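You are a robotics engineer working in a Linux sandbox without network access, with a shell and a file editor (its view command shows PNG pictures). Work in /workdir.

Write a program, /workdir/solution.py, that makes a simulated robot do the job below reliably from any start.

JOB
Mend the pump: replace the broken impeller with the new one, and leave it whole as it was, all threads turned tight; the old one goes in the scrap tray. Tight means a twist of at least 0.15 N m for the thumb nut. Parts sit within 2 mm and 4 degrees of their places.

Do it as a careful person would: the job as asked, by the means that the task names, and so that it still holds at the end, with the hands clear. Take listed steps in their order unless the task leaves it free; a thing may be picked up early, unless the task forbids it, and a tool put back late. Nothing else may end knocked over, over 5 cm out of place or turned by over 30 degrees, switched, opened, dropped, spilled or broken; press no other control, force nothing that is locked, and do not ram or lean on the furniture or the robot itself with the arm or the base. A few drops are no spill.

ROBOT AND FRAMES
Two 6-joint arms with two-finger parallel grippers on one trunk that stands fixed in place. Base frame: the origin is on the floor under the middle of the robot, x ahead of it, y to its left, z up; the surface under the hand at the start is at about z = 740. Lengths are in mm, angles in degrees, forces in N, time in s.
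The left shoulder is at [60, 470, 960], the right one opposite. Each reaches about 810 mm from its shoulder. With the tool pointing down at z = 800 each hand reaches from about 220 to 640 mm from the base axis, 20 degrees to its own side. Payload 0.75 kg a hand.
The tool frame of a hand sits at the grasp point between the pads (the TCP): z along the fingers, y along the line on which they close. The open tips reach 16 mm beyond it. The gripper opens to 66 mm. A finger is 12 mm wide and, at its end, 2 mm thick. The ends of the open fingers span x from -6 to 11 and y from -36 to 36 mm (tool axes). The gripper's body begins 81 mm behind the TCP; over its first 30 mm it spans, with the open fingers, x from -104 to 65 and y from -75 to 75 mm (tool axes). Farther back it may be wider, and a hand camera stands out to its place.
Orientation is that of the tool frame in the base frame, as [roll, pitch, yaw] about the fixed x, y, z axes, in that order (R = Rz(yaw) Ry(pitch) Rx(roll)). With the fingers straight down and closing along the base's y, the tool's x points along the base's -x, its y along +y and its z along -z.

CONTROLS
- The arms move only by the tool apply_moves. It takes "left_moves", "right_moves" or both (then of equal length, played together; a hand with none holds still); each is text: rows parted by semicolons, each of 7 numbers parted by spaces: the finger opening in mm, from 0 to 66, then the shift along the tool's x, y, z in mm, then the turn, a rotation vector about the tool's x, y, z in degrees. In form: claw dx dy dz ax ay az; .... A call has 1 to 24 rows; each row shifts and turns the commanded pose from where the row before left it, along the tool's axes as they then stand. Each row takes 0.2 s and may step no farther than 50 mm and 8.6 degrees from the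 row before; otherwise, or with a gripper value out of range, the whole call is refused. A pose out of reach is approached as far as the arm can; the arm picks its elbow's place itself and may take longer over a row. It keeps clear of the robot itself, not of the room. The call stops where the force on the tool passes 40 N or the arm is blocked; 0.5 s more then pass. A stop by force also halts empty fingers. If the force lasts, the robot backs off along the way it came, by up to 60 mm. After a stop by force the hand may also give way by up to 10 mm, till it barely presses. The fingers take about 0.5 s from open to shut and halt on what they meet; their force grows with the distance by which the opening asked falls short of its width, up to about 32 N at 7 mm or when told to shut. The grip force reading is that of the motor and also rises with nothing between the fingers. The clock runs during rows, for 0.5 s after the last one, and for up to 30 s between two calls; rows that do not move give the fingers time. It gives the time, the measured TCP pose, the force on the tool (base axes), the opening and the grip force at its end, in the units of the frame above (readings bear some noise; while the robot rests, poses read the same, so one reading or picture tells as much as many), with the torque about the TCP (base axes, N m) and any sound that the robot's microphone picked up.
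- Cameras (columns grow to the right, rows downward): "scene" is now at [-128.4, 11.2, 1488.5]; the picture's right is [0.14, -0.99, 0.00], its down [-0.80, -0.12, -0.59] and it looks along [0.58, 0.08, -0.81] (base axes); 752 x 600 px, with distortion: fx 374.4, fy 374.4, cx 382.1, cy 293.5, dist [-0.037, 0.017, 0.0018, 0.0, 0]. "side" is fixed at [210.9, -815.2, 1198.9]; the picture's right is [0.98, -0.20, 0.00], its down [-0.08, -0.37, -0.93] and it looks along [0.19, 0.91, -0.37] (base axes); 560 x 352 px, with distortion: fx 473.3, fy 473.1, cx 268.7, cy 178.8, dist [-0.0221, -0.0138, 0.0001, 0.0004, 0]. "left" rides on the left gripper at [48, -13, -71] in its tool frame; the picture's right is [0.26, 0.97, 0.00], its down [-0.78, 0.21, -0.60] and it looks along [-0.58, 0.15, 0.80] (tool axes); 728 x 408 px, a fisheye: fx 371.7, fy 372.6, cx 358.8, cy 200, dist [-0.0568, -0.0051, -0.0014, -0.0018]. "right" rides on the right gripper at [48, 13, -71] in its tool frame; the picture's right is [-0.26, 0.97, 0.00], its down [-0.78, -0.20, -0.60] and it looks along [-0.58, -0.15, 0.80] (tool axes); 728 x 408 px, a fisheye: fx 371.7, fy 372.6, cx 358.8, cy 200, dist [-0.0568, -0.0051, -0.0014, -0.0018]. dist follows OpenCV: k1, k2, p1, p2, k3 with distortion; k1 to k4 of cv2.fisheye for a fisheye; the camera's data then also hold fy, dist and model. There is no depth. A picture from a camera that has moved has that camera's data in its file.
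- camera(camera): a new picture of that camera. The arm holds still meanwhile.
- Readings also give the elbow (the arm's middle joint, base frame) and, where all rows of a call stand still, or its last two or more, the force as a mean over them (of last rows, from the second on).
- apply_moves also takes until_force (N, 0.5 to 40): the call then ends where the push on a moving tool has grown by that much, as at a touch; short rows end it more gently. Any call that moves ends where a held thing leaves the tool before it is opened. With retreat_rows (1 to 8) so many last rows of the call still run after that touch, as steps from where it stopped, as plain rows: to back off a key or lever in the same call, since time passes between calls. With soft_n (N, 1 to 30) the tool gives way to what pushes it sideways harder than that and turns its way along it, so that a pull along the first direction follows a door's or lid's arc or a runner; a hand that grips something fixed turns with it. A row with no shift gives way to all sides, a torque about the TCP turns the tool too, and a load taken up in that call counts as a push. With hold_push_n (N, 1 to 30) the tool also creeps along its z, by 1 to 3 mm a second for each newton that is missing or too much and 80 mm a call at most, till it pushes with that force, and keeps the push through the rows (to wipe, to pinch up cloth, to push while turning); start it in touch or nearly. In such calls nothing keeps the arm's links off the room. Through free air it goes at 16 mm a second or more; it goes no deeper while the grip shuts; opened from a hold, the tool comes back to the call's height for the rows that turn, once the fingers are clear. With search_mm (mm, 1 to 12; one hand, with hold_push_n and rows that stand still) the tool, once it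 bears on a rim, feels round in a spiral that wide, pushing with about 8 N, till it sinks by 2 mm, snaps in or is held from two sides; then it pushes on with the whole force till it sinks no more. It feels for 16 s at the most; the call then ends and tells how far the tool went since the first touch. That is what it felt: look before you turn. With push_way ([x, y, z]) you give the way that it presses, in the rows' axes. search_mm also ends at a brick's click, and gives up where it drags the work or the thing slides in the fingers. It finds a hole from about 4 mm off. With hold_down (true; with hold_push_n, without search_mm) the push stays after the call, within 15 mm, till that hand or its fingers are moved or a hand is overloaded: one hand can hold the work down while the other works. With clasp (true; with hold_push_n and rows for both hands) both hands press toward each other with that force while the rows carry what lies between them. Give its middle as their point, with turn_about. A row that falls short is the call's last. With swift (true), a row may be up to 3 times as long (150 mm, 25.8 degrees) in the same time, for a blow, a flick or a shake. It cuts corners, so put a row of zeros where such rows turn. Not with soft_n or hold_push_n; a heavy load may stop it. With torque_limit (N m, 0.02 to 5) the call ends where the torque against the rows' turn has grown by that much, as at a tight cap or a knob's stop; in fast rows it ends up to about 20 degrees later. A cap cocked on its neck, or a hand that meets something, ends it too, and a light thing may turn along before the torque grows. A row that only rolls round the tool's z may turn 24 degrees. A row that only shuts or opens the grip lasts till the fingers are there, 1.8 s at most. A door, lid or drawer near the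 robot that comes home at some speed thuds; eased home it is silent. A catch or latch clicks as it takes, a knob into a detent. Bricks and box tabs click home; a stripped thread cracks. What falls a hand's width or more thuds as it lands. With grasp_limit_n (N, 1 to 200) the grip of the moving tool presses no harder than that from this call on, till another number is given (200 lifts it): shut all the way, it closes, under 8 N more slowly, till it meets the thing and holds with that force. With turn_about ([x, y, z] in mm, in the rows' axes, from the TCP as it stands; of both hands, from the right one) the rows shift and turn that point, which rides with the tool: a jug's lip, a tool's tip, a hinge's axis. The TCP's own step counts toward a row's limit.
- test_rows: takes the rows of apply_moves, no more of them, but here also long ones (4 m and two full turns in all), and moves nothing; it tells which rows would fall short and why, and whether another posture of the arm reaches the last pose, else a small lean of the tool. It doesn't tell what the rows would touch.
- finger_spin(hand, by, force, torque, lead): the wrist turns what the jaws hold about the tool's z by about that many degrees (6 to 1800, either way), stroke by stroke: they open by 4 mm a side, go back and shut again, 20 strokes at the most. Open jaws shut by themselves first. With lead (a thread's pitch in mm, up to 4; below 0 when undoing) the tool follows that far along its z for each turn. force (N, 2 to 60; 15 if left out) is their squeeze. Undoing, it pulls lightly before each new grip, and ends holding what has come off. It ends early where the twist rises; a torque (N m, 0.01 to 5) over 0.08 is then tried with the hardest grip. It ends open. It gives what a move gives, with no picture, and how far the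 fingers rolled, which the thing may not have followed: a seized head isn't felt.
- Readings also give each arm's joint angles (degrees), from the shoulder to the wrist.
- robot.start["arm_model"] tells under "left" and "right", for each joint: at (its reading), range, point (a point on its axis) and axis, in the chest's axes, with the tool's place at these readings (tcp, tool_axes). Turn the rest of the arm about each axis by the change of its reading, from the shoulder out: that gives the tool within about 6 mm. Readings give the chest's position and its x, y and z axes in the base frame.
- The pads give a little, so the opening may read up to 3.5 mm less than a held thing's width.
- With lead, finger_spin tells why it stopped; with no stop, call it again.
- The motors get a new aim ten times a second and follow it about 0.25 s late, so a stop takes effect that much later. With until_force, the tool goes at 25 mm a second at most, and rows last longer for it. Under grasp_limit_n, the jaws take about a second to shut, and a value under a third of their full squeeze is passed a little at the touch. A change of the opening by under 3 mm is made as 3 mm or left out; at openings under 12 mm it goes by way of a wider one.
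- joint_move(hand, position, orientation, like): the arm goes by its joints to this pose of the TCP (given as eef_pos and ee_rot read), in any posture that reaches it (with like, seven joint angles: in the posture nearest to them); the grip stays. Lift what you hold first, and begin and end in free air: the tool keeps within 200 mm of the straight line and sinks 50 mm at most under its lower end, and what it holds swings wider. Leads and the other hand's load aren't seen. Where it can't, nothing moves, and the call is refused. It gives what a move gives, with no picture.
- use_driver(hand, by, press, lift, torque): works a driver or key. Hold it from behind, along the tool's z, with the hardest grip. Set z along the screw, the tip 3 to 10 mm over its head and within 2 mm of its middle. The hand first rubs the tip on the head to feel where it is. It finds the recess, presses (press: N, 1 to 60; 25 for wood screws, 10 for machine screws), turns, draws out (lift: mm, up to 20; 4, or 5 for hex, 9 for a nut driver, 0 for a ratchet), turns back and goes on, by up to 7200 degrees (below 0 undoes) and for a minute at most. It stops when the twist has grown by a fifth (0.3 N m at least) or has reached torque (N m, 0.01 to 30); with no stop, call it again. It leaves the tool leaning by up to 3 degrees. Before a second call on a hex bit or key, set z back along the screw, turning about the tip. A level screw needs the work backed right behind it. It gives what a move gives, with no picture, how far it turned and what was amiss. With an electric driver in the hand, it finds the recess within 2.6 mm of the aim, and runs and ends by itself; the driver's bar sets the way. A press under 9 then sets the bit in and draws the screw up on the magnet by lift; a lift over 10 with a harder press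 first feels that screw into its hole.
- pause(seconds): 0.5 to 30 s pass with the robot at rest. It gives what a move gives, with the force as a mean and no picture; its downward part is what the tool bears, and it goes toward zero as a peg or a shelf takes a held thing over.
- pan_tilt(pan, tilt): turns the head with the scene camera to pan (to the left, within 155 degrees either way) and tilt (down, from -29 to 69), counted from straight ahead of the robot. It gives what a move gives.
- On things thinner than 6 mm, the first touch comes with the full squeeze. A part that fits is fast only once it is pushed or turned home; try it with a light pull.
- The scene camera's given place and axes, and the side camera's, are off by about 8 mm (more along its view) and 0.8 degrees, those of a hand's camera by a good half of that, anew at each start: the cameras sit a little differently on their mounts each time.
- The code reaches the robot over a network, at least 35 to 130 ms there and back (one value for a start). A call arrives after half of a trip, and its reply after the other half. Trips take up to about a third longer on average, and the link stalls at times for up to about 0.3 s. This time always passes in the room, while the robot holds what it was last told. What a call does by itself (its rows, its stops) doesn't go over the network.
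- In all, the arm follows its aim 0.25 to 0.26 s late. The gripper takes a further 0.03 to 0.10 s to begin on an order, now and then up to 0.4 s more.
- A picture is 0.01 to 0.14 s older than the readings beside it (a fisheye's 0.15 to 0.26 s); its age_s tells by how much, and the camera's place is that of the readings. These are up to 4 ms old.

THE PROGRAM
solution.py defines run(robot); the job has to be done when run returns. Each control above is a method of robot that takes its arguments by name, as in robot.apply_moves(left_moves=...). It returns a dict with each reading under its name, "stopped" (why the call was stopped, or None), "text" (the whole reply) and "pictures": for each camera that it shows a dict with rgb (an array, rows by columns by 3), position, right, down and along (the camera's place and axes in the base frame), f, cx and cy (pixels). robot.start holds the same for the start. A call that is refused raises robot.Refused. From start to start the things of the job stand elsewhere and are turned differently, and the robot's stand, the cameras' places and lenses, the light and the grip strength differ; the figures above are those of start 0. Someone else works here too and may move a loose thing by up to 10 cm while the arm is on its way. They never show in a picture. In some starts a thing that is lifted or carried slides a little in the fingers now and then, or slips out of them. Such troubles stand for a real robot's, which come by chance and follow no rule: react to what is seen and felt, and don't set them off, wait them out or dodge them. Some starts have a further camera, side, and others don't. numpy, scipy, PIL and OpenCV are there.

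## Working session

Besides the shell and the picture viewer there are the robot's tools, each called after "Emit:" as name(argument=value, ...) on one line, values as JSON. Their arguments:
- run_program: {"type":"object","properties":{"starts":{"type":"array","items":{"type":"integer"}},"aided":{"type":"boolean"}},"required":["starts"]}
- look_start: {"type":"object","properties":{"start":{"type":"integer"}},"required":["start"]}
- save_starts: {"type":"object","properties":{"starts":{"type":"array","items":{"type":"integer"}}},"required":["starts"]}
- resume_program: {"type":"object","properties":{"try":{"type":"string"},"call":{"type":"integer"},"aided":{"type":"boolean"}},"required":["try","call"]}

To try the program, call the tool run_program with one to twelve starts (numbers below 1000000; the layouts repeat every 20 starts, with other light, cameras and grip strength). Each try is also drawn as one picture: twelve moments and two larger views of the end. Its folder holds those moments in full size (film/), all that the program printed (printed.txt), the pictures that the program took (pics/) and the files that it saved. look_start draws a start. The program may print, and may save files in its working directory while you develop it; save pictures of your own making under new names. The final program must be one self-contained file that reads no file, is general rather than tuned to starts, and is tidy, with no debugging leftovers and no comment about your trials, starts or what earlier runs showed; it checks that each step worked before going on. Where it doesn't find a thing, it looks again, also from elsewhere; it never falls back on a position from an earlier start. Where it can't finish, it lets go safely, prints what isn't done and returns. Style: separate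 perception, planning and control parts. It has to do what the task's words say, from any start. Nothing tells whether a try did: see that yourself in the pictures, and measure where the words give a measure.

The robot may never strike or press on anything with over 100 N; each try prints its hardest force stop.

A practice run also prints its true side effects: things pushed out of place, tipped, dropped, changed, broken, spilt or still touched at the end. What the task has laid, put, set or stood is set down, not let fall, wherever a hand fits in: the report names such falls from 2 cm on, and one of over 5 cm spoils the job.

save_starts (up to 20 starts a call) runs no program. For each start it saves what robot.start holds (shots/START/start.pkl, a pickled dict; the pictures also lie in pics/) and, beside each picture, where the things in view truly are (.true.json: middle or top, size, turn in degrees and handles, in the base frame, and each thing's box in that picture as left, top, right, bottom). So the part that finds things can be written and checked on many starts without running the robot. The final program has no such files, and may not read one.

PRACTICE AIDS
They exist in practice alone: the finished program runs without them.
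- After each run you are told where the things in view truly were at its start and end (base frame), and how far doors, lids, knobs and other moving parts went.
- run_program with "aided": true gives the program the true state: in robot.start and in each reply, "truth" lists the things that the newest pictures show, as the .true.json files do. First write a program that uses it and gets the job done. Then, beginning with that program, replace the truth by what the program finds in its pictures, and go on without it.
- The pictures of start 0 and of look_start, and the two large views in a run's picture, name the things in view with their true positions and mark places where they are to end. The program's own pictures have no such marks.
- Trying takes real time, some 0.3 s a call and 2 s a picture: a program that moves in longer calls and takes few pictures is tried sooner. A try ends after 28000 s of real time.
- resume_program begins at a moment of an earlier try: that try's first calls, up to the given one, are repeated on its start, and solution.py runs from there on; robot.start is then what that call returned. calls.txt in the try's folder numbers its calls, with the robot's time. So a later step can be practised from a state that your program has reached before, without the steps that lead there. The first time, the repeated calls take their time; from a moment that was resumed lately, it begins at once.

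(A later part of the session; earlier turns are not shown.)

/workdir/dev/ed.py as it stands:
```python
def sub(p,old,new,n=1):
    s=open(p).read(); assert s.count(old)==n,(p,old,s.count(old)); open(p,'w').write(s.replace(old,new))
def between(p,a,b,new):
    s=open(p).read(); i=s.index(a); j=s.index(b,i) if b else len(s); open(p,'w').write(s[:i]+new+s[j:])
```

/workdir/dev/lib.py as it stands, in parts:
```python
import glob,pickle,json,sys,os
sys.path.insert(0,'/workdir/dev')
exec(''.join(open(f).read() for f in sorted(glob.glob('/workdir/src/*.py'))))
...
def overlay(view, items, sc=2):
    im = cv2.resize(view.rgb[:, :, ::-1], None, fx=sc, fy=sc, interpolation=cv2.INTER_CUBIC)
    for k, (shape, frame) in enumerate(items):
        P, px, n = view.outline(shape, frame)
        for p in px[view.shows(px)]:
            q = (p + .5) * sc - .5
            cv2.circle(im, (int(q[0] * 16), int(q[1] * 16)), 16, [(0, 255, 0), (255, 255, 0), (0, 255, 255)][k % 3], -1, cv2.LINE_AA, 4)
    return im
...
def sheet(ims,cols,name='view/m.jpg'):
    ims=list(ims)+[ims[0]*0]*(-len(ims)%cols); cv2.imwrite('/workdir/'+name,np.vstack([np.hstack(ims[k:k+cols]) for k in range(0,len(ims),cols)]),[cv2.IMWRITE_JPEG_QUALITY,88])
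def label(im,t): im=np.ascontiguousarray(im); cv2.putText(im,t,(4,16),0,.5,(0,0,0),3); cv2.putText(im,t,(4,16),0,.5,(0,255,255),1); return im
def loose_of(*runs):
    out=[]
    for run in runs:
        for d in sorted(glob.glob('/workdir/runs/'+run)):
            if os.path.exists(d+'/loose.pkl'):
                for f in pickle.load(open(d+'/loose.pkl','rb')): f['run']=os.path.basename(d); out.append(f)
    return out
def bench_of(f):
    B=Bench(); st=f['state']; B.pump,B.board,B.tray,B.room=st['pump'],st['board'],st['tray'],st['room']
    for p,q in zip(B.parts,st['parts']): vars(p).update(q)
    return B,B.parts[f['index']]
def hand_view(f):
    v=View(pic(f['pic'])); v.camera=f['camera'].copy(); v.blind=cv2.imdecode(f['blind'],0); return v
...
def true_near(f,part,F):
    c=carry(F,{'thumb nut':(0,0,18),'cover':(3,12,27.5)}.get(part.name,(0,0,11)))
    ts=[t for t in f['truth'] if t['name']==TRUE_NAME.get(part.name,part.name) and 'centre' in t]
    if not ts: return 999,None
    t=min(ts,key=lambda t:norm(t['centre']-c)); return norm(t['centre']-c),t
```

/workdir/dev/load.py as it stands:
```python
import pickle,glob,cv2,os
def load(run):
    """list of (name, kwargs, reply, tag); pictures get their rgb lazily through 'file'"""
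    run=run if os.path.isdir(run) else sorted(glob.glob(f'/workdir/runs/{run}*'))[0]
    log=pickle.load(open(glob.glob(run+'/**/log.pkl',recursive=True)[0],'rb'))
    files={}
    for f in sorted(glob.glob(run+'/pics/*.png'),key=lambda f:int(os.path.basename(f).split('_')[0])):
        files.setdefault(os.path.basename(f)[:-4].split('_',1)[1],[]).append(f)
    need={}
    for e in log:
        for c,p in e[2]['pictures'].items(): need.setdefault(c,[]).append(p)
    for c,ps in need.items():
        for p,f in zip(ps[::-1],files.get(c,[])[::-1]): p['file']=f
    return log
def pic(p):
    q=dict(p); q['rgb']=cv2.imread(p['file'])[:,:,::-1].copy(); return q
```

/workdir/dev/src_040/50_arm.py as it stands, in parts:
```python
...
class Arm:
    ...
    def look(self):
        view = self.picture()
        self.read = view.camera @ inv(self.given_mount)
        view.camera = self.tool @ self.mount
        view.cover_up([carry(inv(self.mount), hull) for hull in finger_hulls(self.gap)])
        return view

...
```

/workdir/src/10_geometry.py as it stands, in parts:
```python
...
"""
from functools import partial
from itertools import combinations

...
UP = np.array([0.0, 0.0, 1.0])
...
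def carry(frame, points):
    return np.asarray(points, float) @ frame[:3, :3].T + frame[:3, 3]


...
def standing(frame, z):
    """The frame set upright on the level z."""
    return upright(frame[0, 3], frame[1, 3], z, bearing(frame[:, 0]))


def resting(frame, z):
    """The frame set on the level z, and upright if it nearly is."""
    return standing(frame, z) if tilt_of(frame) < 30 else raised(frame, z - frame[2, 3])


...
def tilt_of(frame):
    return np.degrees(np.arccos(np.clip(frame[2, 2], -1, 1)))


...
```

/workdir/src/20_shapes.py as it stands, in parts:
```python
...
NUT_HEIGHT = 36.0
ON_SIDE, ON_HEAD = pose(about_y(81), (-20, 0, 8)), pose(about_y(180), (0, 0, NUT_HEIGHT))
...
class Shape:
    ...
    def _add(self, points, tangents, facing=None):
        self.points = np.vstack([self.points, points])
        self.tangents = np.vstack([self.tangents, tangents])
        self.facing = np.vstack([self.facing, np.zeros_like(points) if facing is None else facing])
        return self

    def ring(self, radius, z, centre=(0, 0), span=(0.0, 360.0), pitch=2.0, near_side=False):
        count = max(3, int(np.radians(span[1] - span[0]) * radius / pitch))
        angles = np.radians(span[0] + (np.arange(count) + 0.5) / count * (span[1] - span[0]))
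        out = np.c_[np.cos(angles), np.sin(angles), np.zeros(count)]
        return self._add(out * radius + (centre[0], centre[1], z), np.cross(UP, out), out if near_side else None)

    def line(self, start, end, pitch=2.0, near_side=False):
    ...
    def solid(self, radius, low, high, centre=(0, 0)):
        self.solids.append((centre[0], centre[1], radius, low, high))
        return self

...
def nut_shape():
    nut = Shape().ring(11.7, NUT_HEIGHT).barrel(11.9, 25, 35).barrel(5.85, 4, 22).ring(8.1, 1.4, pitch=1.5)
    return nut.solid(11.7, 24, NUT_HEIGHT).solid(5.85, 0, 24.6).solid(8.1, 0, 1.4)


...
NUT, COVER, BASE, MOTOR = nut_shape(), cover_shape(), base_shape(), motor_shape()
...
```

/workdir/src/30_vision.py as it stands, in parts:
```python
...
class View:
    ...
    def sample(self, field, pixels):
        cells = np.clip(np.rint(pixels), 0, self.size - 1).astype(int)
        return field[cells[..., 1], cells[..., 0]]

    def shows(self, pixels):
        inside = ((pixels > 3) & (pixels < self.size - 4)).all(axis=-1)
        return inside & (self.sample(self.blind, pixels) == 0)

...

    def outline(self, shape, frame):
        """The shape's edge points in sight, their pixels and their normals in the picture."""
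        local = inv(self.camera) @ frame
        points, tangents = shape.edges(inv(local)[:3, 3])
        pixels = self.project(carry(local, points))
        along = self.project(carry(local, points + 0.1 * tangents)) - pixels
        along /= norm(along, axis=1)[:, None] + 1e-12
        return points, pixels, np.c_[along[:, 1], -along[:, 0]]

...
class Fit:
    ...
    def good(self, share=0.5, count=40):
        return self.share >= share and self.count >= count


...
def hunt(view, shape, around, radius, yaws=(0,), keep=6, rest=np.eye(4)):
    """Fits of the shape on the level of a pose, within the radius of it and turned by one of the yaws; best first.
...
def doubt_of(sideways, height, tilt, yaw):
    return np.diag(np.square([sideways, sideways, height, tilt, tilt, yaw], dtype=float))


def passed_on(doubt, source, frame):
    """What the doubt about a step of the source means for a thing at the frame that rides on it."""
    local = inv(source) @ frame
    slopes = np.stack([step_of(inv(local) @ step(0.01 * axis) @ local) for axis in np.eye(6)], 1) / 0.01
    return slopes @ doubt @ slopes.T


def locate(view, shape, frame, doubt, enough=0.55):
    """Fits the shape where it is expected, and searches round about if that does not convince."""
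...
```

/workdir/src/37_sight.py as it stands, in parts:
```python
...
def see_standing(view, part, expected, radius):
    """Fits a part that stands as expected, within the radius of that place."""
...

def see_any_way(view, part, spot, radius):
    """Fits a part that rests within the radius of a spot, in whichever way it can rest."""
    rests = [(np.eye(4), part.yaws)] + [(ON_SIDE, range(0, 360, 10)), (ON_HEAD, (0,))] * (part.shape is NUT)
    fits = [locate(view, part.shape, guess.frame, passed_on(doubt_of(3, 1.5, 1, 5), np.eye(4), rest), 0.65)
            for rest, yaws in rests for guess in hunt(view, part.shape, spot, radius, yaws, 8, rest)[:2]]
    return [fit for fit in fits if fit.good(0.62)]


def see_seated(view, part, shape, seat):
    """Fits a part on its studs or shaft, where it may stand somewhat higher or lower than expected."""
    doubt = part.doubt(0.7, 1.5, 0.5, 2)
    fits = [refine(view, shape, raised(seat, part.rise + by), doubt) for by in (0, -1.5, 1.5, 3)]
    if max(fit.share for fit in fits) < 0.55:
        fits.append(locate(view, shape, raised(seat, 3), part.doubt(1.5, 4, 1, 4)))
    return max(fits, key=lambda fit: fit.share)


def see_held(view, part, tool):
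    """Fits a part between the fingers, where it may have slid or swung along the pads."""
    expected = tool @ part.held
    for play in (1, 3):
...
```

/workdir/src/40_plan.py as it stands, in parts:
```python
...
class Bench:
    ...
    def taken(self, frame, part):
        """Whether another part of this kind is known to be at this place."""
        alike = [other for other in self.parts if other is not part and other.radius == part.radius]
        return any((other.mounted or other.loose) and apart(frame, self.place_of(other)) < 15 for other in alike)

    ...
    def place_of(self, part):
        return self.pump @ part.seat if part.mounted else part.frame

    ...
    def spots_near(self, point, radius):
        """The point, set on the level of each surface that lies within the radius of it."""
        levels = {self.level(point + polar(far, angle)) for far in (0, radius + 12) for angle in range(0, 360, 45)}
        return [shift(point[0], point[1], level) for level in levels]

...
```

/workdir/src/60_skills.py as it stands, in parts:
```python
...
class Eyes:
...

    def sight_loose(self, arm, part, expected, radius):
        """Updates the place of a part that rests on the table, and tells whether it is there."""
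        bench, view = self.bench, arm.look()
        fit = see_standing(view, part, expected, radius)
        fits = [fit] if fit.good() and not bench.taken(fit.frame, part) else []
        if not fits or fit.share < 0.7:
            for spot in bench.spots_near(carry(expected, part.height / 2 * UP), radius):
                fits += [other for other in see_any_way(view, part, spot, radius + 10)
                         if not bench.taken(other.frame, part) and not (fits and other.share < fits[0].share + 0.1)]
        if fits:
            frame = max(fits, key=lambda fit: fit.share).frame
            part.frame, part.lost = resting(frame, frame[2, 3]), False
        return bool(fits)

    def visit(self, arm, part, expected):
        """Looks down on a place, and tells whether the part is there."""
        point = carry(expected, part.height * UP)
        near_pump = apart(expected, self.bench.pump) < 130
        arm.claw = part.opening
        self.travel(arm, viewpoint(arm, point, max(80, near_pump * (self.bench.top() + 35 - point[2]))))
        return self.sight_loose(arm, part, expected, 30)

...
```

```bash
cd /workdir && cat dev/ed.py && cat > /tmp/ed1.py <<'EOF'
import sys; sys.path.insert(0,'/workdir/dev')
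from ed import *
sub('src/10_geometry.py','from functools import partial\n','from copy import copy\nfrom functools import partial\n')
sub('src/20_shapes.py','''    def ring(self, radius, z, centre=(0, 0), span=(0.0, 360.0), pitch=2.0, near_side=False):
''','''    def ring(self, radius, z, centre=(0, 0), span=(0.0, 360.0), pitch=2.0, near_side=False, underside=False):
''')
sub('src/20_shapes.py','''        return self._add(out * radius + (centre[0], centre[1], z), np.cross(UP, out), out if near_side else None)
''','''        return self._add(out * radius + (centre[0], centre[1], z), np.cross(UP, out), out * near_side - UP * underside)
''')
sub('src/20_shapes.py','''    return nut.solid(11.7, 24, NUT_HEIGHT)''','''    nut.ring(11.7, 24, underside=True)
    return nut.solid(11.7, 24, NUT_HEIGHT)''')
sub('src/30_vision.py','''    def outline(self, shape, frame):
''','''    def redness(self):
        red, others = self.image[..., 0], self.image[..., 1:].max(2)
        return (red - others) / (red + 20)

    def reddened(self):
        """The same view with only the outlines of red things left in it."""
        view = copy(self)
        view.image = np.repeat(400 * np.clip(self.redness(), 0.2, 0.4)[..., None], 3, axis=2)
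        return view

    def outline(self, shape, frame):
''')
between('src/37_sight.py','def see_any_way(','def see_seated(','''def see_any_way(view, part, spot, radius):
    """Fits a part within the radius of a spot. A nut may have tipped over, and another part may lean on an edge."""
    if part.shape is NUT:
        rests = (np.eye(4), (0,)), (ON_SIDE, range(0, 360, 10)), (ON_HEAD, (0,))
        guesses = [(guess, passed_on(doubt_of(3, 1.5, 1, 5), np.eye(4), rest))
                   for rest, yaws in rests for guess in hunt(view.reddened(), NUT, spot, radius, yaws, 8, rest)[:2]]
    else:
        guesses = [(guess, doubt) for guess in hunt(view, part.shape, spot, radius, part.yaws, 8)[:2]
                   for doubt in (doubt_of(3, 1.5, 1, 5), doubt_of(4, 4, 12, 12))]
    fits = [locate(view, part.shape, guess.frame, doubt, 0.65) for guess, doubt in guesses]
    return [fit for fit in fits if fit.good(0.62)]


def has_colour(view, part, fit):
    """Whether the fit of a nut lies on something red. The other parts are told by their edges alone."""
    pixels = view.pixels(carry(fit.frame, np.outer(range(4, 34, 4), UP)))
    return part.shape is not NUT or np.mean(view.shows(pixels) & (view.sample(view.redness(), pixels) > 0.27)) > 0.6


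''')
between('src/60_skills.py','    def sight_loose(','    def visit(','''    def sight_loose(self, arm, part, expected, radius):
        """Updates the place of a part that rests on the table, and tells whether it is there."""
        fit = see_loose(arm.look(), self.bench, part, expected, radius)
        if fit:
            part.frame, part.lost = resting(fit.frame, fit.frame[2, 3], within=7), False
        return bool(fit)

''')
sub('src/37_sight.py','def see_seated(','''def see_loose(view, bench, part, expected, radius):
    """The best fit of a part that rests within the radius of its expected place, or None."""
    def believed(fit):
        return fit.good() and has_colour(view, part, fit) and not bench.taken(fit.frame, part)

    first = see_standing(view, part, expected, radius)
    to_beat = first.share + 0.1 if believed(first) else 0
    spots = bench.spots_near(carry(expected, part.height / 2 * UP), radius) if to_beat < 0.8 else ()
    fits = [fit for spot in spots for fit in see_any_way(view, part, spot, radius + 10) if fit.share > to_beat]
    return max(filter(believed, fits + [first]), key=lambda fit: fit.share, default=None)


def see_seated(''')
sub('src/10_geometry.py','''def resting(frame, z):
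    """The frame set on the level z, and upright if it nearly is."""
    return standing(frame, z) if tilt_of(frame) < 30 else''','''def resting(frame, z, within=30):
    """The frame set on the level z, and upright if its tilt is within so many degrees."""
    return standing(frame, z) if tilt_of(frame) < within else''')
EOF
python3 /tmp/ed1.py && cat > dev/loosetest.py <<'EOF'
import sys,time; sys.path.insert(0,'/workdir/dev')
from lib import *
part_=int(sys.argv[1]); L=loose_of(*(sys.argv[2:] or ['041*']))
L=[f for k,f in enumerate(L) if not(f['run'] in('041_start49','041_start40') and not f['found'] and k%6)][part_::2]; n={}
for f in L:
    B,p=bench_of(f); v=hand_view(f); t0=time.time(); fit=see_loose(v,B,p,f['expected'],f['radius'])
    de,te=true_near(f,p,f['expected']); there=de<f['radius']+22 and not any(o.mounted and o.shape is p.shape and norm(carry(B.place_of(o),(0,0,18))-te['centre'])<15 for o in B.parts)
    d,t=true_near(f,p,fit.frame) if fit else (0,None)
    kind='none' if not fit and not there else 'MISS' if not fit else 'ok' if d<16 and abs(tilt_of(fit.frame)-t.get('tilt',0))<8 else 'WRONG'
    n[kind]=n.get(kind,0)+1
    if kind in('MISS','WRONG') or fit and 7<tilt_of(fit.frame)<60: print(kind,f['run'][-2:],f['call'],p.name,'r',f['radius'],'was',f['found'],'exp off %.0f'%de,'true tilt',te and te.get('tilt'),fit and '%.2f/%d d%.0f t%.0f'%(fit.share,fit.count,d,tilt_of(fit.frame)),'%.0fs'%(time.time()-t0),flush=True)
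print(n)
EOF
cat /tmp/r2.txt; (timeout 560 python3 dev/loosetest.py 0 > /tmp/l0.txt 2>&1 &); timeout 560 python3 dev/loosetest.py 1 > /tmp/l1.txt 2>&1; sleep 5; cat /tmp/l0.txt /tmp/l1.txt | sort
```

```text
def sub(p,old,new,n=1):
    s=open(p).read(); assert s.count(old)==n,(p,old,s.count(old)); open(p,'w').write(s.replace(old,new))
def between(p,a,b,new):
    s=open(p).read(); i=s.index(a); j=s.index(b,i) if b else len(s); open(p,'w').write(s[:i]+new+s[j:])
041_start40 620 60
041_start49 1058 148
MISS 43 273 thumb nut r 8 was True exp off 14 true tilt 81 None 4s
MISS 46 477 thumb nut r 30 was False exp off 47 true tilt 81 None 7s
MISS 46 531 thumb nut r 30 was False exp off 49 true tilt 90 None 3s
MISS 46 682 thumb nut r 30 was True exp off 50 true tilt 81 None 5s
MISS 46 696 thumb nut r 30 was False exp off 50 true tilt 81 None 4s
MISS 46 786 thumb nut r 8 was True exp off 7 true tilt 81 None 3s
MISS 52 404 thumb nut r 30 was True exp off 9 true tilt 81 None 4s
MISS 53 1118 thumb nut r 8 was True exp off 3 true tilt 180 None 3s
MISS 53 1143 thumb nut r 8 was False exp off 12 true tilt 81 None 4s
MISS 53 290 thumb nut r 8 was True exp off 6 true tilt 180 None 3s
MISS 53 365 thumb nut r 30 was False exp off 40 true tilt 77 None 3s
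MISS 53 416 thumb nut r 30 was False exp off 51 true tilt 81 None 5s
MISS 53 499 thumb nut r 8 was True exp off 6 true tilt 0 None 3s
MISS 53 883 thumb nut r 8 was True exp off 6 true tilt 180 None 3s
WRONG 46 535 thumb nut r 30 was True exp off 7 true tilt 90 0.81/73 d1 t81 5s
WRONG 46 542 thumb nut r 8 was True exp off 13 true tilt 90 0.66/80 d2 t82 3s
ok 48 461 new impeller r 30 was True exp off 9 true tilt 22 0.84/294 d3 t22 7s
ok 48 464 new impeller r 30 was True exp off 8 true tilt 22 0.86/292 d4 t22 8s
ok 48 472 new impeller r 8 was False exp off 8 true tilt 22 0.88/291 d5 t22 5s
ok 48 480 new impeller r 30 was True exp off 8 true tilt 22 0.86/292 d4 t22 8s
ok 48 488 new impeller r 8 was False exp off 8 true tilt 22 0.86/291 d5 t22 5s
ok 48 496 new impeller r 30 was True exp off 8 true tilt 22 0.87/292 d4 t22 8s
ok 48 504 new impeller r 8 was False exp off 8 true tilt 22 0.86/291 d5 t22 5s
ok 48 512 new impeller r 30 was False exp off 8 true tilt 22 0.88/291 d4 t22 8s
ok 48 520 new impeller r 30 was True exp off 9 true tilt 22 0.86/293 d4 t22 8s
ok 48 526 new impeller r 8 was False exp off 8 true tilt 22 0.87/291 d5 t22 5s
ok 48 535 new impeller r 30 was True exp off 8 true tilt 22 0.84/292 d4 t22 8s
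ok 48 542 new impeller r 8 was False exp off 8 true tilt 22 0.87/291 d5 t22 5s
ok 48 551 new impeller r 30 was True exp off 8 true tilt 22 0.86/292 d4 t22 8s
ok 48 558 new impeller r 8 was False exp off 8 true tilt 22 0.85/291 d5 t22 5s
ok 49 1033 new impeller r 30 was False exp off 8 true tilt 17 0.87/280 d4 t16 7s
ok 49 1040 new impeller r 30 was True exp off 6 true tilt 17 0.87/278 d4 t17 8s
ok 49 499 new impeller r 30 was True exp off 7 true tilt 17 0.88/280 d4 t17 7s
ok 49 832 new impeller r 30 was False exp off 7 true tilt 17 0.86/280 d4 t17 8s
ok 49 933 new impeller r 30 was False exp off 8 true tilt 17 0.90/280 d4 t17 8s
{'ok': 133, 'none': 34, 'MISS': 6, 'WRONG': 1}
```

```bash
cd /workdir && grep -c "see_loose\|has_colour\|reddened" src/*.py; tail -1 /tmp/l0.txt /tmp/l1.txt 2>/dev/null || (tail -n1 /tmp/l0.txt; tail -n1 /tmp/l1.txt); pgrep -af loosetest
python3 - <<'EOF'
import sys; sys.path.insert(0,'/workdir/dev')
from lib import *
want={('43',273),('46',786),('52',404),('53',1118),('53',1143),('53',290),('53',499),('53',883),('46',542)}; ims=[]
for f in loose_of('041*'):
    if (f['run'][-2:],f['call']) in want:
        B,p=bench_of(f); v=hand_view(f); fit=see_standing(v,p,f['expected'],f['radius']); im=overlay(v,[(p.shape,fit.frame)],1); im[v.blind>0]//=2
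        print(f['run'][-2:],f['call'],'%.2f/%d'%(fit.share,fit.count),has_colour(v,p,fit),'exp tilt %.0f'%tilt_of(f['expected']))
        ims.append(label(im[:,130:600],'%s %d'%(f['run'][-2:],f['call'])))
sheet(ims,3)
EOF
```

```text
src/10_geometry.py:0
src/20_shapes.py:0
src/30_vision.py:1
src/35_scene.py:0
src/37_sight.py:4
src/40_plan.py:0
src/50_arm.py:0
src/60_skills.py:1
src/70_job.py:0
{'ok': 131, 'none': 35, 'MISS': 8, 'WRONG': 1}
{'ok': 133, 'none': 34, 'MISS': 6, 'WRONG': 1}
43 273 0.24/75 True exp tilt 108
46 542 0.35/80 True exp tilt 81
46 786 0.48/88 True exp tilt 80
52 404 0.38/60 True exp tilt 0
53 290 0.81/67 False exp tilt 180
53 499 0.76/46 False exp tilt 0
53 883 0.75/69 False exp tilt 179
53 1118 0.90/67 False exp tilt 180
53 1143 0.35/81 True exp tilt 106
```

```bash
cd /workdir && wc -l src/*.py
```

```text
  140 src/10_geometry.py
  209 src/20_shapes.py
  249 src/30_vision.py
   71 src/35_scene.py
  119 src/37_sight.py
  395 src/40_plan.py
  184 src/50_arm.py
  411 src/60_skills.py
  134 src/70_job.py
 1912 total
```

```bash
cd /workdir && cat src/10_geometry.py src/20_shapes.py
```

```text
"""Mend the pump: take off the thumb nuts and the cover, swap the impeller, and put it all together again.

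Lengths are in mm and angles in degrees. Poses are 4 x 4 matrices.
"""
from copy import copy
from functools import partial
from itertools import combinations

import cv2
import numpy as np
from numpy.linalg import inv, norm
from scipy.spatial.transform import Rotation

# ======================================================================================================
# Geometry
# ======================================================================================================

UP = np.array([0.0, 0.0, 1.0])
UPPER_ARM, FOREARM, HAND = 305.9, 300.0, 199.75


def pose(axes=None, origin=(0, 0, 0)):
    result = np.eye(4)
    if axes is not None:
        result[:3, :3] = axes
    result[:3, 3] = origin
    return result


def shift(x, y, z):
    return pose(None, (x, y, z))


def turn(vector):
    return Rotation.from_rotvec(vector, degrees=True).as_matrix()


def turn_of(axes):
    return Rotation.from_matrix(axes).as_rotvec(degrees=True)


def about_z(angle):
    c, s = np.cos(np.radians(angle)), np.sin(np.radians(angle))
    return np.array([[c, -s, 0], [s, c, 0], [0, 0, 1.0]])


def about_y(angle):
    c, s = np.cos(np.radians(angle)), np.sin(np.radians(angle))
    return np.array([[c, 0, s], [0, 1.0, 0], [-s, 0, c]])


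def step(six):
    """The pose that shifts by the first three numbers and turns by the last three."""
    return pose(turn(six[3:]), six[:3])


def step_of(frame):
    return np.r_[frame[:3, 3], turn_of(frame[:3, :3])]


def carry(frame, points):
    return np.asarray(points, float) @ frame[:3, :3].T + frame[:3, 3]


def wrap(angle):
    return (angle + 180.0) % 360.0 - 180.0


def bearing(vector):
    return np.degrees(np.arctan2(vector[1], vector[0]))


def polar(radius, angle, z=0.0):
    return np.array([radius * np.cos(np.radians(angle)), radius * np.sin(np.radians(angle)), z])


def web(corners, count):
    """Points on all the lines between the corners."""
    shares = np.linspace(0, 1, count)[:, None]
    return np.vstack([a * shares + b * (1 - shares) for a, b in combinations(corners, 2)])


def upright(x, y, z, yaw=0.0):
    return pose(about_z(yaw), (x, y, z))


def standing(frame, z):
    """The frame set upright on the level z."""
    return upright(frame[0, 3], frame[1, 3], z, bearing(frame[:, 0]))


def resting(frame, z, within=30):
    """The frame set on the level z, and upright if its tilt is within so many degrees."""
    return standing(frame, z) if tilt_of(frame) < within else raised(frame, z - frame[2, 3])


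def raised(frame, by):
    return shift(0, 0, by) @ frame


def apart(first, second):
    """How far two poses are from each other, seen from above."""
    return norm(first[:2, 3] - second[:2, 3])


def tilt_of(frame):
    return np.degrees(np.arccos(np.clip(frame[2, 2], -1, 1)))


def tool_axes(heading, lean=0.0):
    """Fingers down, the camera looking along the heading, and the tips swung that way by the lean."""
    return about_z(heading) @ about_y(-lean) @ np.diag([-1.0, 1.0, -1.0])


def heading_of(tool):
    return bearing(tool[:, 1]) - 90.0


def forward(joints, shoulder):
    axes = about_z(joints[0]) @ about_y(joints[1])
    point = shoulder + axes[:, 2] * UPPER_ARM
    axes = axes @ about_y(joints[2])
    point = point + axes[:, 2] * FOREARM
    axes = axes @ about_z(joints[3]) @ about_y(joints[4]) @ about_z(joints[5])
    return pose(axes, point + axes[:, 2] * HAND)


def backward(tool, shoulder):
    """The joint angles, with the elbow up, that bring the tool to this pose."""
    wrist = tool[:3, 3] - tool[:3, 2] * HAND - shoulder
    elbow = np.arccos(np.clip((wrist @ wrist - UPPER_ARM ** 2 - FOREARM ** 2) / (2 * UPPER_ARM * FOREARM), -1, 1))
    lift = np.arctan2(norm(wrist[:2]), wrist[2]) - np.arctan2(FOREARM * np.sin(elbow),
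                                                              UPPER_ARM + FOREARM * np.cos(elbow))
    swing = np.arctan2(wrist[1], wrist[0])
    rest = (about_z(np.degrees(swing)) @ about_y(np.degrees(lift + elbow))).T @ tool[:3, :3]
    bend = 1.0 if rest[0, 2] >= 0 else -1.0
    return np.degrees([swing, lift, elbow, np.arctan2(bend * rest[1, 2], bend * rest[0, 2]),
                       bend * np.arccos(np.clip(rest[2, 2], -1, 1)), np.arctan2(bend * rest[2, 1], -bend * rest[2, 0])])


# ======================================================================================================
# Perception: the shapes of the parts
# ======================================================================================================

TABLE = 740.0
STUDS = [polar(52.0, angle) for angle in (90.0, 205.0, 335.0)]
FLANGE = 68.0
IMPELLER_SEAT = 71.0
NUT_SEAT = 73.0
NUT_HEIGHT = 36.0
ON_SIDE, ON_HEAD = pose(about_y(81), (-20, 0, 8)), pose(about_y(180), (0, 0, NUT_HEIGHT))
PLATE_TOP = 14.5
BOARD_FLOOR = 6.0
BOARD_PEGS = [(x, -100.0, 0.0) for x in (-55.0, 0.0, 55.0)]
TRAY_FLOOR = 4.0
LEAD, THREAD = 0.8, 2200.0
TIGHT = 0.15


class Shape:
    """The edges of a rigid thing in its own frame, and the upright cylinders that hide them."""

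    def __init__(self):
        self.points = np.zeros((0, 3))
        self.tangents = np.zeros((0, 3))
        self.facing = np.zeros((0, 3))
        self.barrels = []
        self.solids = []
        self.swept = []

    def _add(self, points, tangents, facing=None):
        self.points = np.vstack([self.points, points])
        self.tangents = np.vstack([self.tangents, tangents])
        self.facing = np.vstack([self.facing, np.zeros_like(points) if facing is None else facing])
        return self

    def ring(self, radius, z, centre=(0, 0), span=(0.0, 360.0), pitch=2.0, near_side=False, underside=False):
        count = max(3, int(np.radians(span[1] - span[0]) * radius / pitch))
        angles = np.radians(span[0] + (np.arange(count) + 0.5) / count * (span[1] - span[0]))
        out = np.c_[np.cos(angles), np.sin(angles), np.zeros(count)]
        return self._add(out * radius + (centre[0], centre[1], z), np.cross(UP, out), out * near_side - UP * underside)

    def line(self, start, end, pitch=2.0, near_side=False):
        start, end = np.array(start, float), np.array(end, float)
        count = max(2, int(norm(end - start) / pitch))
        along = np.tile((end - start) / norm(end - start), (count, 1))
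        points = start + ((np.arange(count) + 0.5) / count)[:, None] * (end - start)
        return self._add(points, along, np.cross(along, UP) if near_side else None)

    def oblong(self, half_x, half_y, corner, z, pitch=5.0, near_side=False):
        for quarter in range(4):
            a, b = (half_x, half_y) if quarter % 2 == 0 else (half_y, half_x)
            axes = about_z(90 * quarter)
            self.line(axes @ (a, corner - b, z), axes @ (a, b - corner, z), pitch, near_side)
            if corner > 0:
                self.ring(corner, z, axes @ (a - corner, b - corner, 0), (90 * quarter, 90 * quarter + 90),
                          pitch, near_side)
        return self

    def barrel(self, radius, low, high, centre=(0, 0), pitch=2.0):
        """An upright cylinder whose two outlines count as edges."""
        self.barrels.append((centre[0], centre[1], radius, low, high, pitch))
        return self

    def solid(self, radius, low, high, centre=(0, 0)):
        self.solids.append((centre[0], centre[1], radius, low, high))
        return self

    def plus(self, other, frame, edges=True):
        """This shape together with another that stands upright at the frame; without edges it only hides."""
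        both = Shape()._add(self.points, self.tangents, self.facing)
        both.barrels, both.solids = list(self.barrels), list(self.solids)
        x, y, z = frame[:3, 3]
        for a, b, radius, low, high in other.solids:
            both.solid(radius, low + z, high + z, carry(frame, (a, b, 0)))
        if edges:
            axes = frame[:3, :3].T
            both._add(carry(frame, other.points), other.tangents @ axes, other.facing @ axes)
            for a, b, radius, low, high, pitch in other.barrels:
                both.barrel(radius, low + z, high + z, carry(frame, (a, b, 0)), pitch)
        return both

    def hulls(self):
        return [np.array([polar(radius + 1, angle, z) + (x, y, 0) for angle in range(0, 360, 30) for z in (low, high)])
                for x, y, radius, low, high in self.solids + self.swept]

    def clearance(self, points):
        """How near the points come to the solids, which are taken to reach all the way down."""
        x, y, radius, _, high = np.array(self.solids).T
        beside, above = np.hypot(points[:, :1] - x, points[:, 1:2] - y) - radius, points[:, 2:] - high
        return np.where((beside > 0) & (above > 0), np.hypot(beside, above), np.maximum(beside, above)).min()

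    def hides(self, points, eye):
        hidden = np.zeros(len(points), bool)
        way = eye - points
        rise = np.where(np.abs(way[:, 2]) < 1e-6, 1e-6, way[:, 2])
        flat = (way[:, :2] ** 2).sum(1) + 1e-9
        for x, y, radius, low, high in self.solids:
            a, b = (low + 0.3 - points[:, 2]) / rise, (high - 0.3 - points[:, 2]) / rise
            enter, leave = np.clip(np.minimum(a, b), 0, 1), np.clip(np.maximum(a, b), 0, 1)
            offset = points[:, :2] - (x, y)
            nearest = np.clip(-(offset * way[:, :2]).sum(1) / flat, enter, leave)
            hidden |= (leave > enter) & (norm(offset + nearest[:, None] * way[:, :2], axis=1) < radius - 0.3)
        return hidden

    def edges(self, eye):
        """The edge points that can be seen from the eye, with their tangents."""
        way = eye - self.points
        shown = ~self.facing.any(axis=1) | ((way * self.facing).sum(1) > 0.12 * norm(way, axis=1))
        points, tangents = [self.points[shown]], [self.tangents[shown]]
        for x, y, radius, low, high, pitch in self.barrels:
            towards = eye[:2] - (x, y)
            if norm(towards) < 1.5 * radius:
                continue
            spread = np.degrees(np.arccos(radius / norm(towards)))
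            count = max(2, int((high - low) / pitch))
            heights = low + (np.arange(count) + 0.5) / count * (high - low)
            for side in (-1, 1):
                points.append(polar(radius, bearing(towards) + side * spread) + (x, y, 0) + np.outer(heights, UP))
                tangents.append(np.tile(side * UP, (count, 1)))
        points, tangents = np.vstack(points), np.vstack(tangents)
        shown = ~self.hides(points, eye)
        return points[shown], tangents[shown]


def nut_shape():
    nut = Shape().ring(11.7, NUT_HEIGHT).barrel(11.9, 25, 35).barrel(5.85, 4, 22).ring(8.1, 1.4, pitch=1.5)
    nut.ring(11.7, 24, underside=True)
    return nut.solid(11.7, 24, NUT_HEIGHT).solid(5.85, 0, 24.6).solid(8.1, 0, 1.4)


def ear(shape, stud, radius, z, taper, length):
    """Adds the outline of a lug round a stud."""
    angle = bearing(stud)
    shape.ring(radius, z, stud, (angle - 75, angle + 75), 1.5).solid(radius - 0.4, z - 5, z - 0.5, stud)
    shape.solid(radius, z - 5, z - 0.5, 0.78 * stud)
    for side in (-1, 1):
        start = stud + polar(radius, angle + side * (90 - taper), z)
        shape.line(start, start + polar(length, angle + side * (180 - taper)), 1.5)


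def cover_shape():
    cover = Shape().ring(17.05, 55).ring(13.9, 55).barrel(17.05, 38, 53).ring(34, 27, pitch=4).ring(37.05, 24, pitch=3)
    cover.solid(17, 20, 55).solid(34, 0, 27).solid(37, 0, 24)
    for radius in (42, 52, 60):
        cover.solid(10.5, 4, 24, polar(radius, 34))
    for stud in STUDS:
        ear(cover, stud, 9.05, 5.0, 11.3, 13)
        cover.ring(2.85, 5.0, stud, pitch=1.2)
    return cover


def base_shape():
    base = Shape().oblong(74.4, 64.4, 8.3, PLATE_TOP).oblong(75.2, 65.1, 8.3, 7.5, near_side=True)
    return base.solid(41.5, 62, FLANGE + 1).solid(38, 14, 62)


def motor_shape():
    motor = base_shape()
    for first, last in ((90, 205), (205, 335), (335, 450)):
        motor.ring(41.8, 69.3, span=(first + 17, last - 17))
    for stud in STUDS:
        ear(motor, stud, 8.85, 69.3, 6.8, 11)
        motor.barrel(2.4, 72, 86, stud).solid(2.4, FLANGE, 88, stud)
    return motor


def impeller_shape(vanes):
    impeller = Shape().ring(21, 2, pitch=1.5).ring(6.1, 22, pitch=1).ring(7, 20.9, pitch=1).barrel(7, 14, 20.5, pitch=1)
    for angle in vanes:
        axes = about_z(angle)
        for side in (-1.3, 1.3):
            impeller.line(axes @ (8, side, 12.9), axes @ (22.5, side, 12.9), 1.3)
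            impeller.line(axes @ (23, side, 3), axes @ (23, side, 12.5), 2)
        impeller.line(axes @ (23, -1, 12.9), axes @ (23, 1, 12.9), 0.6)
        for radius in np.arange(8, 22.1, 2):
            impeller.solid(1.5, 2, 12.9, axes @ (radius, 0, 0))
    impeller.swept.append((0, 0, 22, 0, 13))
    return impeller.solid(7, 0, 21).solid(6, 0, 22).solid(21, 0, 2)


def finger_shape(gap):
    """The outlines of both fingers as the hand's camera sees them."""
    fingers = Shape()
    for side in (-1, 1):
        def at(x, y, z):
            return x, side * (y + gap / 2), z
        fingers.line(at(8.9, 3.1, 14.4), at(17.4, 21.0, -27.4), pitch=1.8)
        fingers.line(at(4.7, 0.0, 16.2), at(-0.6, 0.0, 16.2), pitch=0.7)
        fingers.line(at(-1.8, 0.1, 14.6), at(-18.3, 4.7, -31.3), pitch=1.7)
    return fingers


def finger_hulls(gap):
    """Convex pieces that together cover the fingers."""
    wedge = [(8.5, 0, 16.2), (8.5, 2.3, 16.2), (-1.2, 0, 16.2), (-1.2, 2.3, 16.2),
             (19.6, 4, -38), (19.6, 25.7, -38), (-26, 6.8, -52), (-20, 25, -38)]
    heel = [(x, y, z) for x, z in ((19, -36), (25, -43), (28, -52), (27, -62), (0, -66), (-26, -52))
            for y in (4, 30)]
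    return [np.array(piece) * (1, side, 1) + (0, side * gap / 2, 0) for piece in (wedge, heel) for side in (-1, 1)]


NUT, COVER, BASE, MOTOR = nut_shape(), cover_shape(), base_shape(), motor_shape()
OLD_IMPELLER, NEW_IMPELLER = impeller_shape((180, 270)), impeller_shape((0, 90, 180, 270))
STUD = Shape().barrel(2.4, 2, 13, pitch=0.8)
TRAY = Shape().oblong(75, 60, 8, 30).oblong(74, 59, 8, 0, near_side=True)
BOARD = Shape().oblong(105, 150, 0, 9, pitch=8).oblong(105, 150, 0, 0, pitch=8, near_side=True)
```

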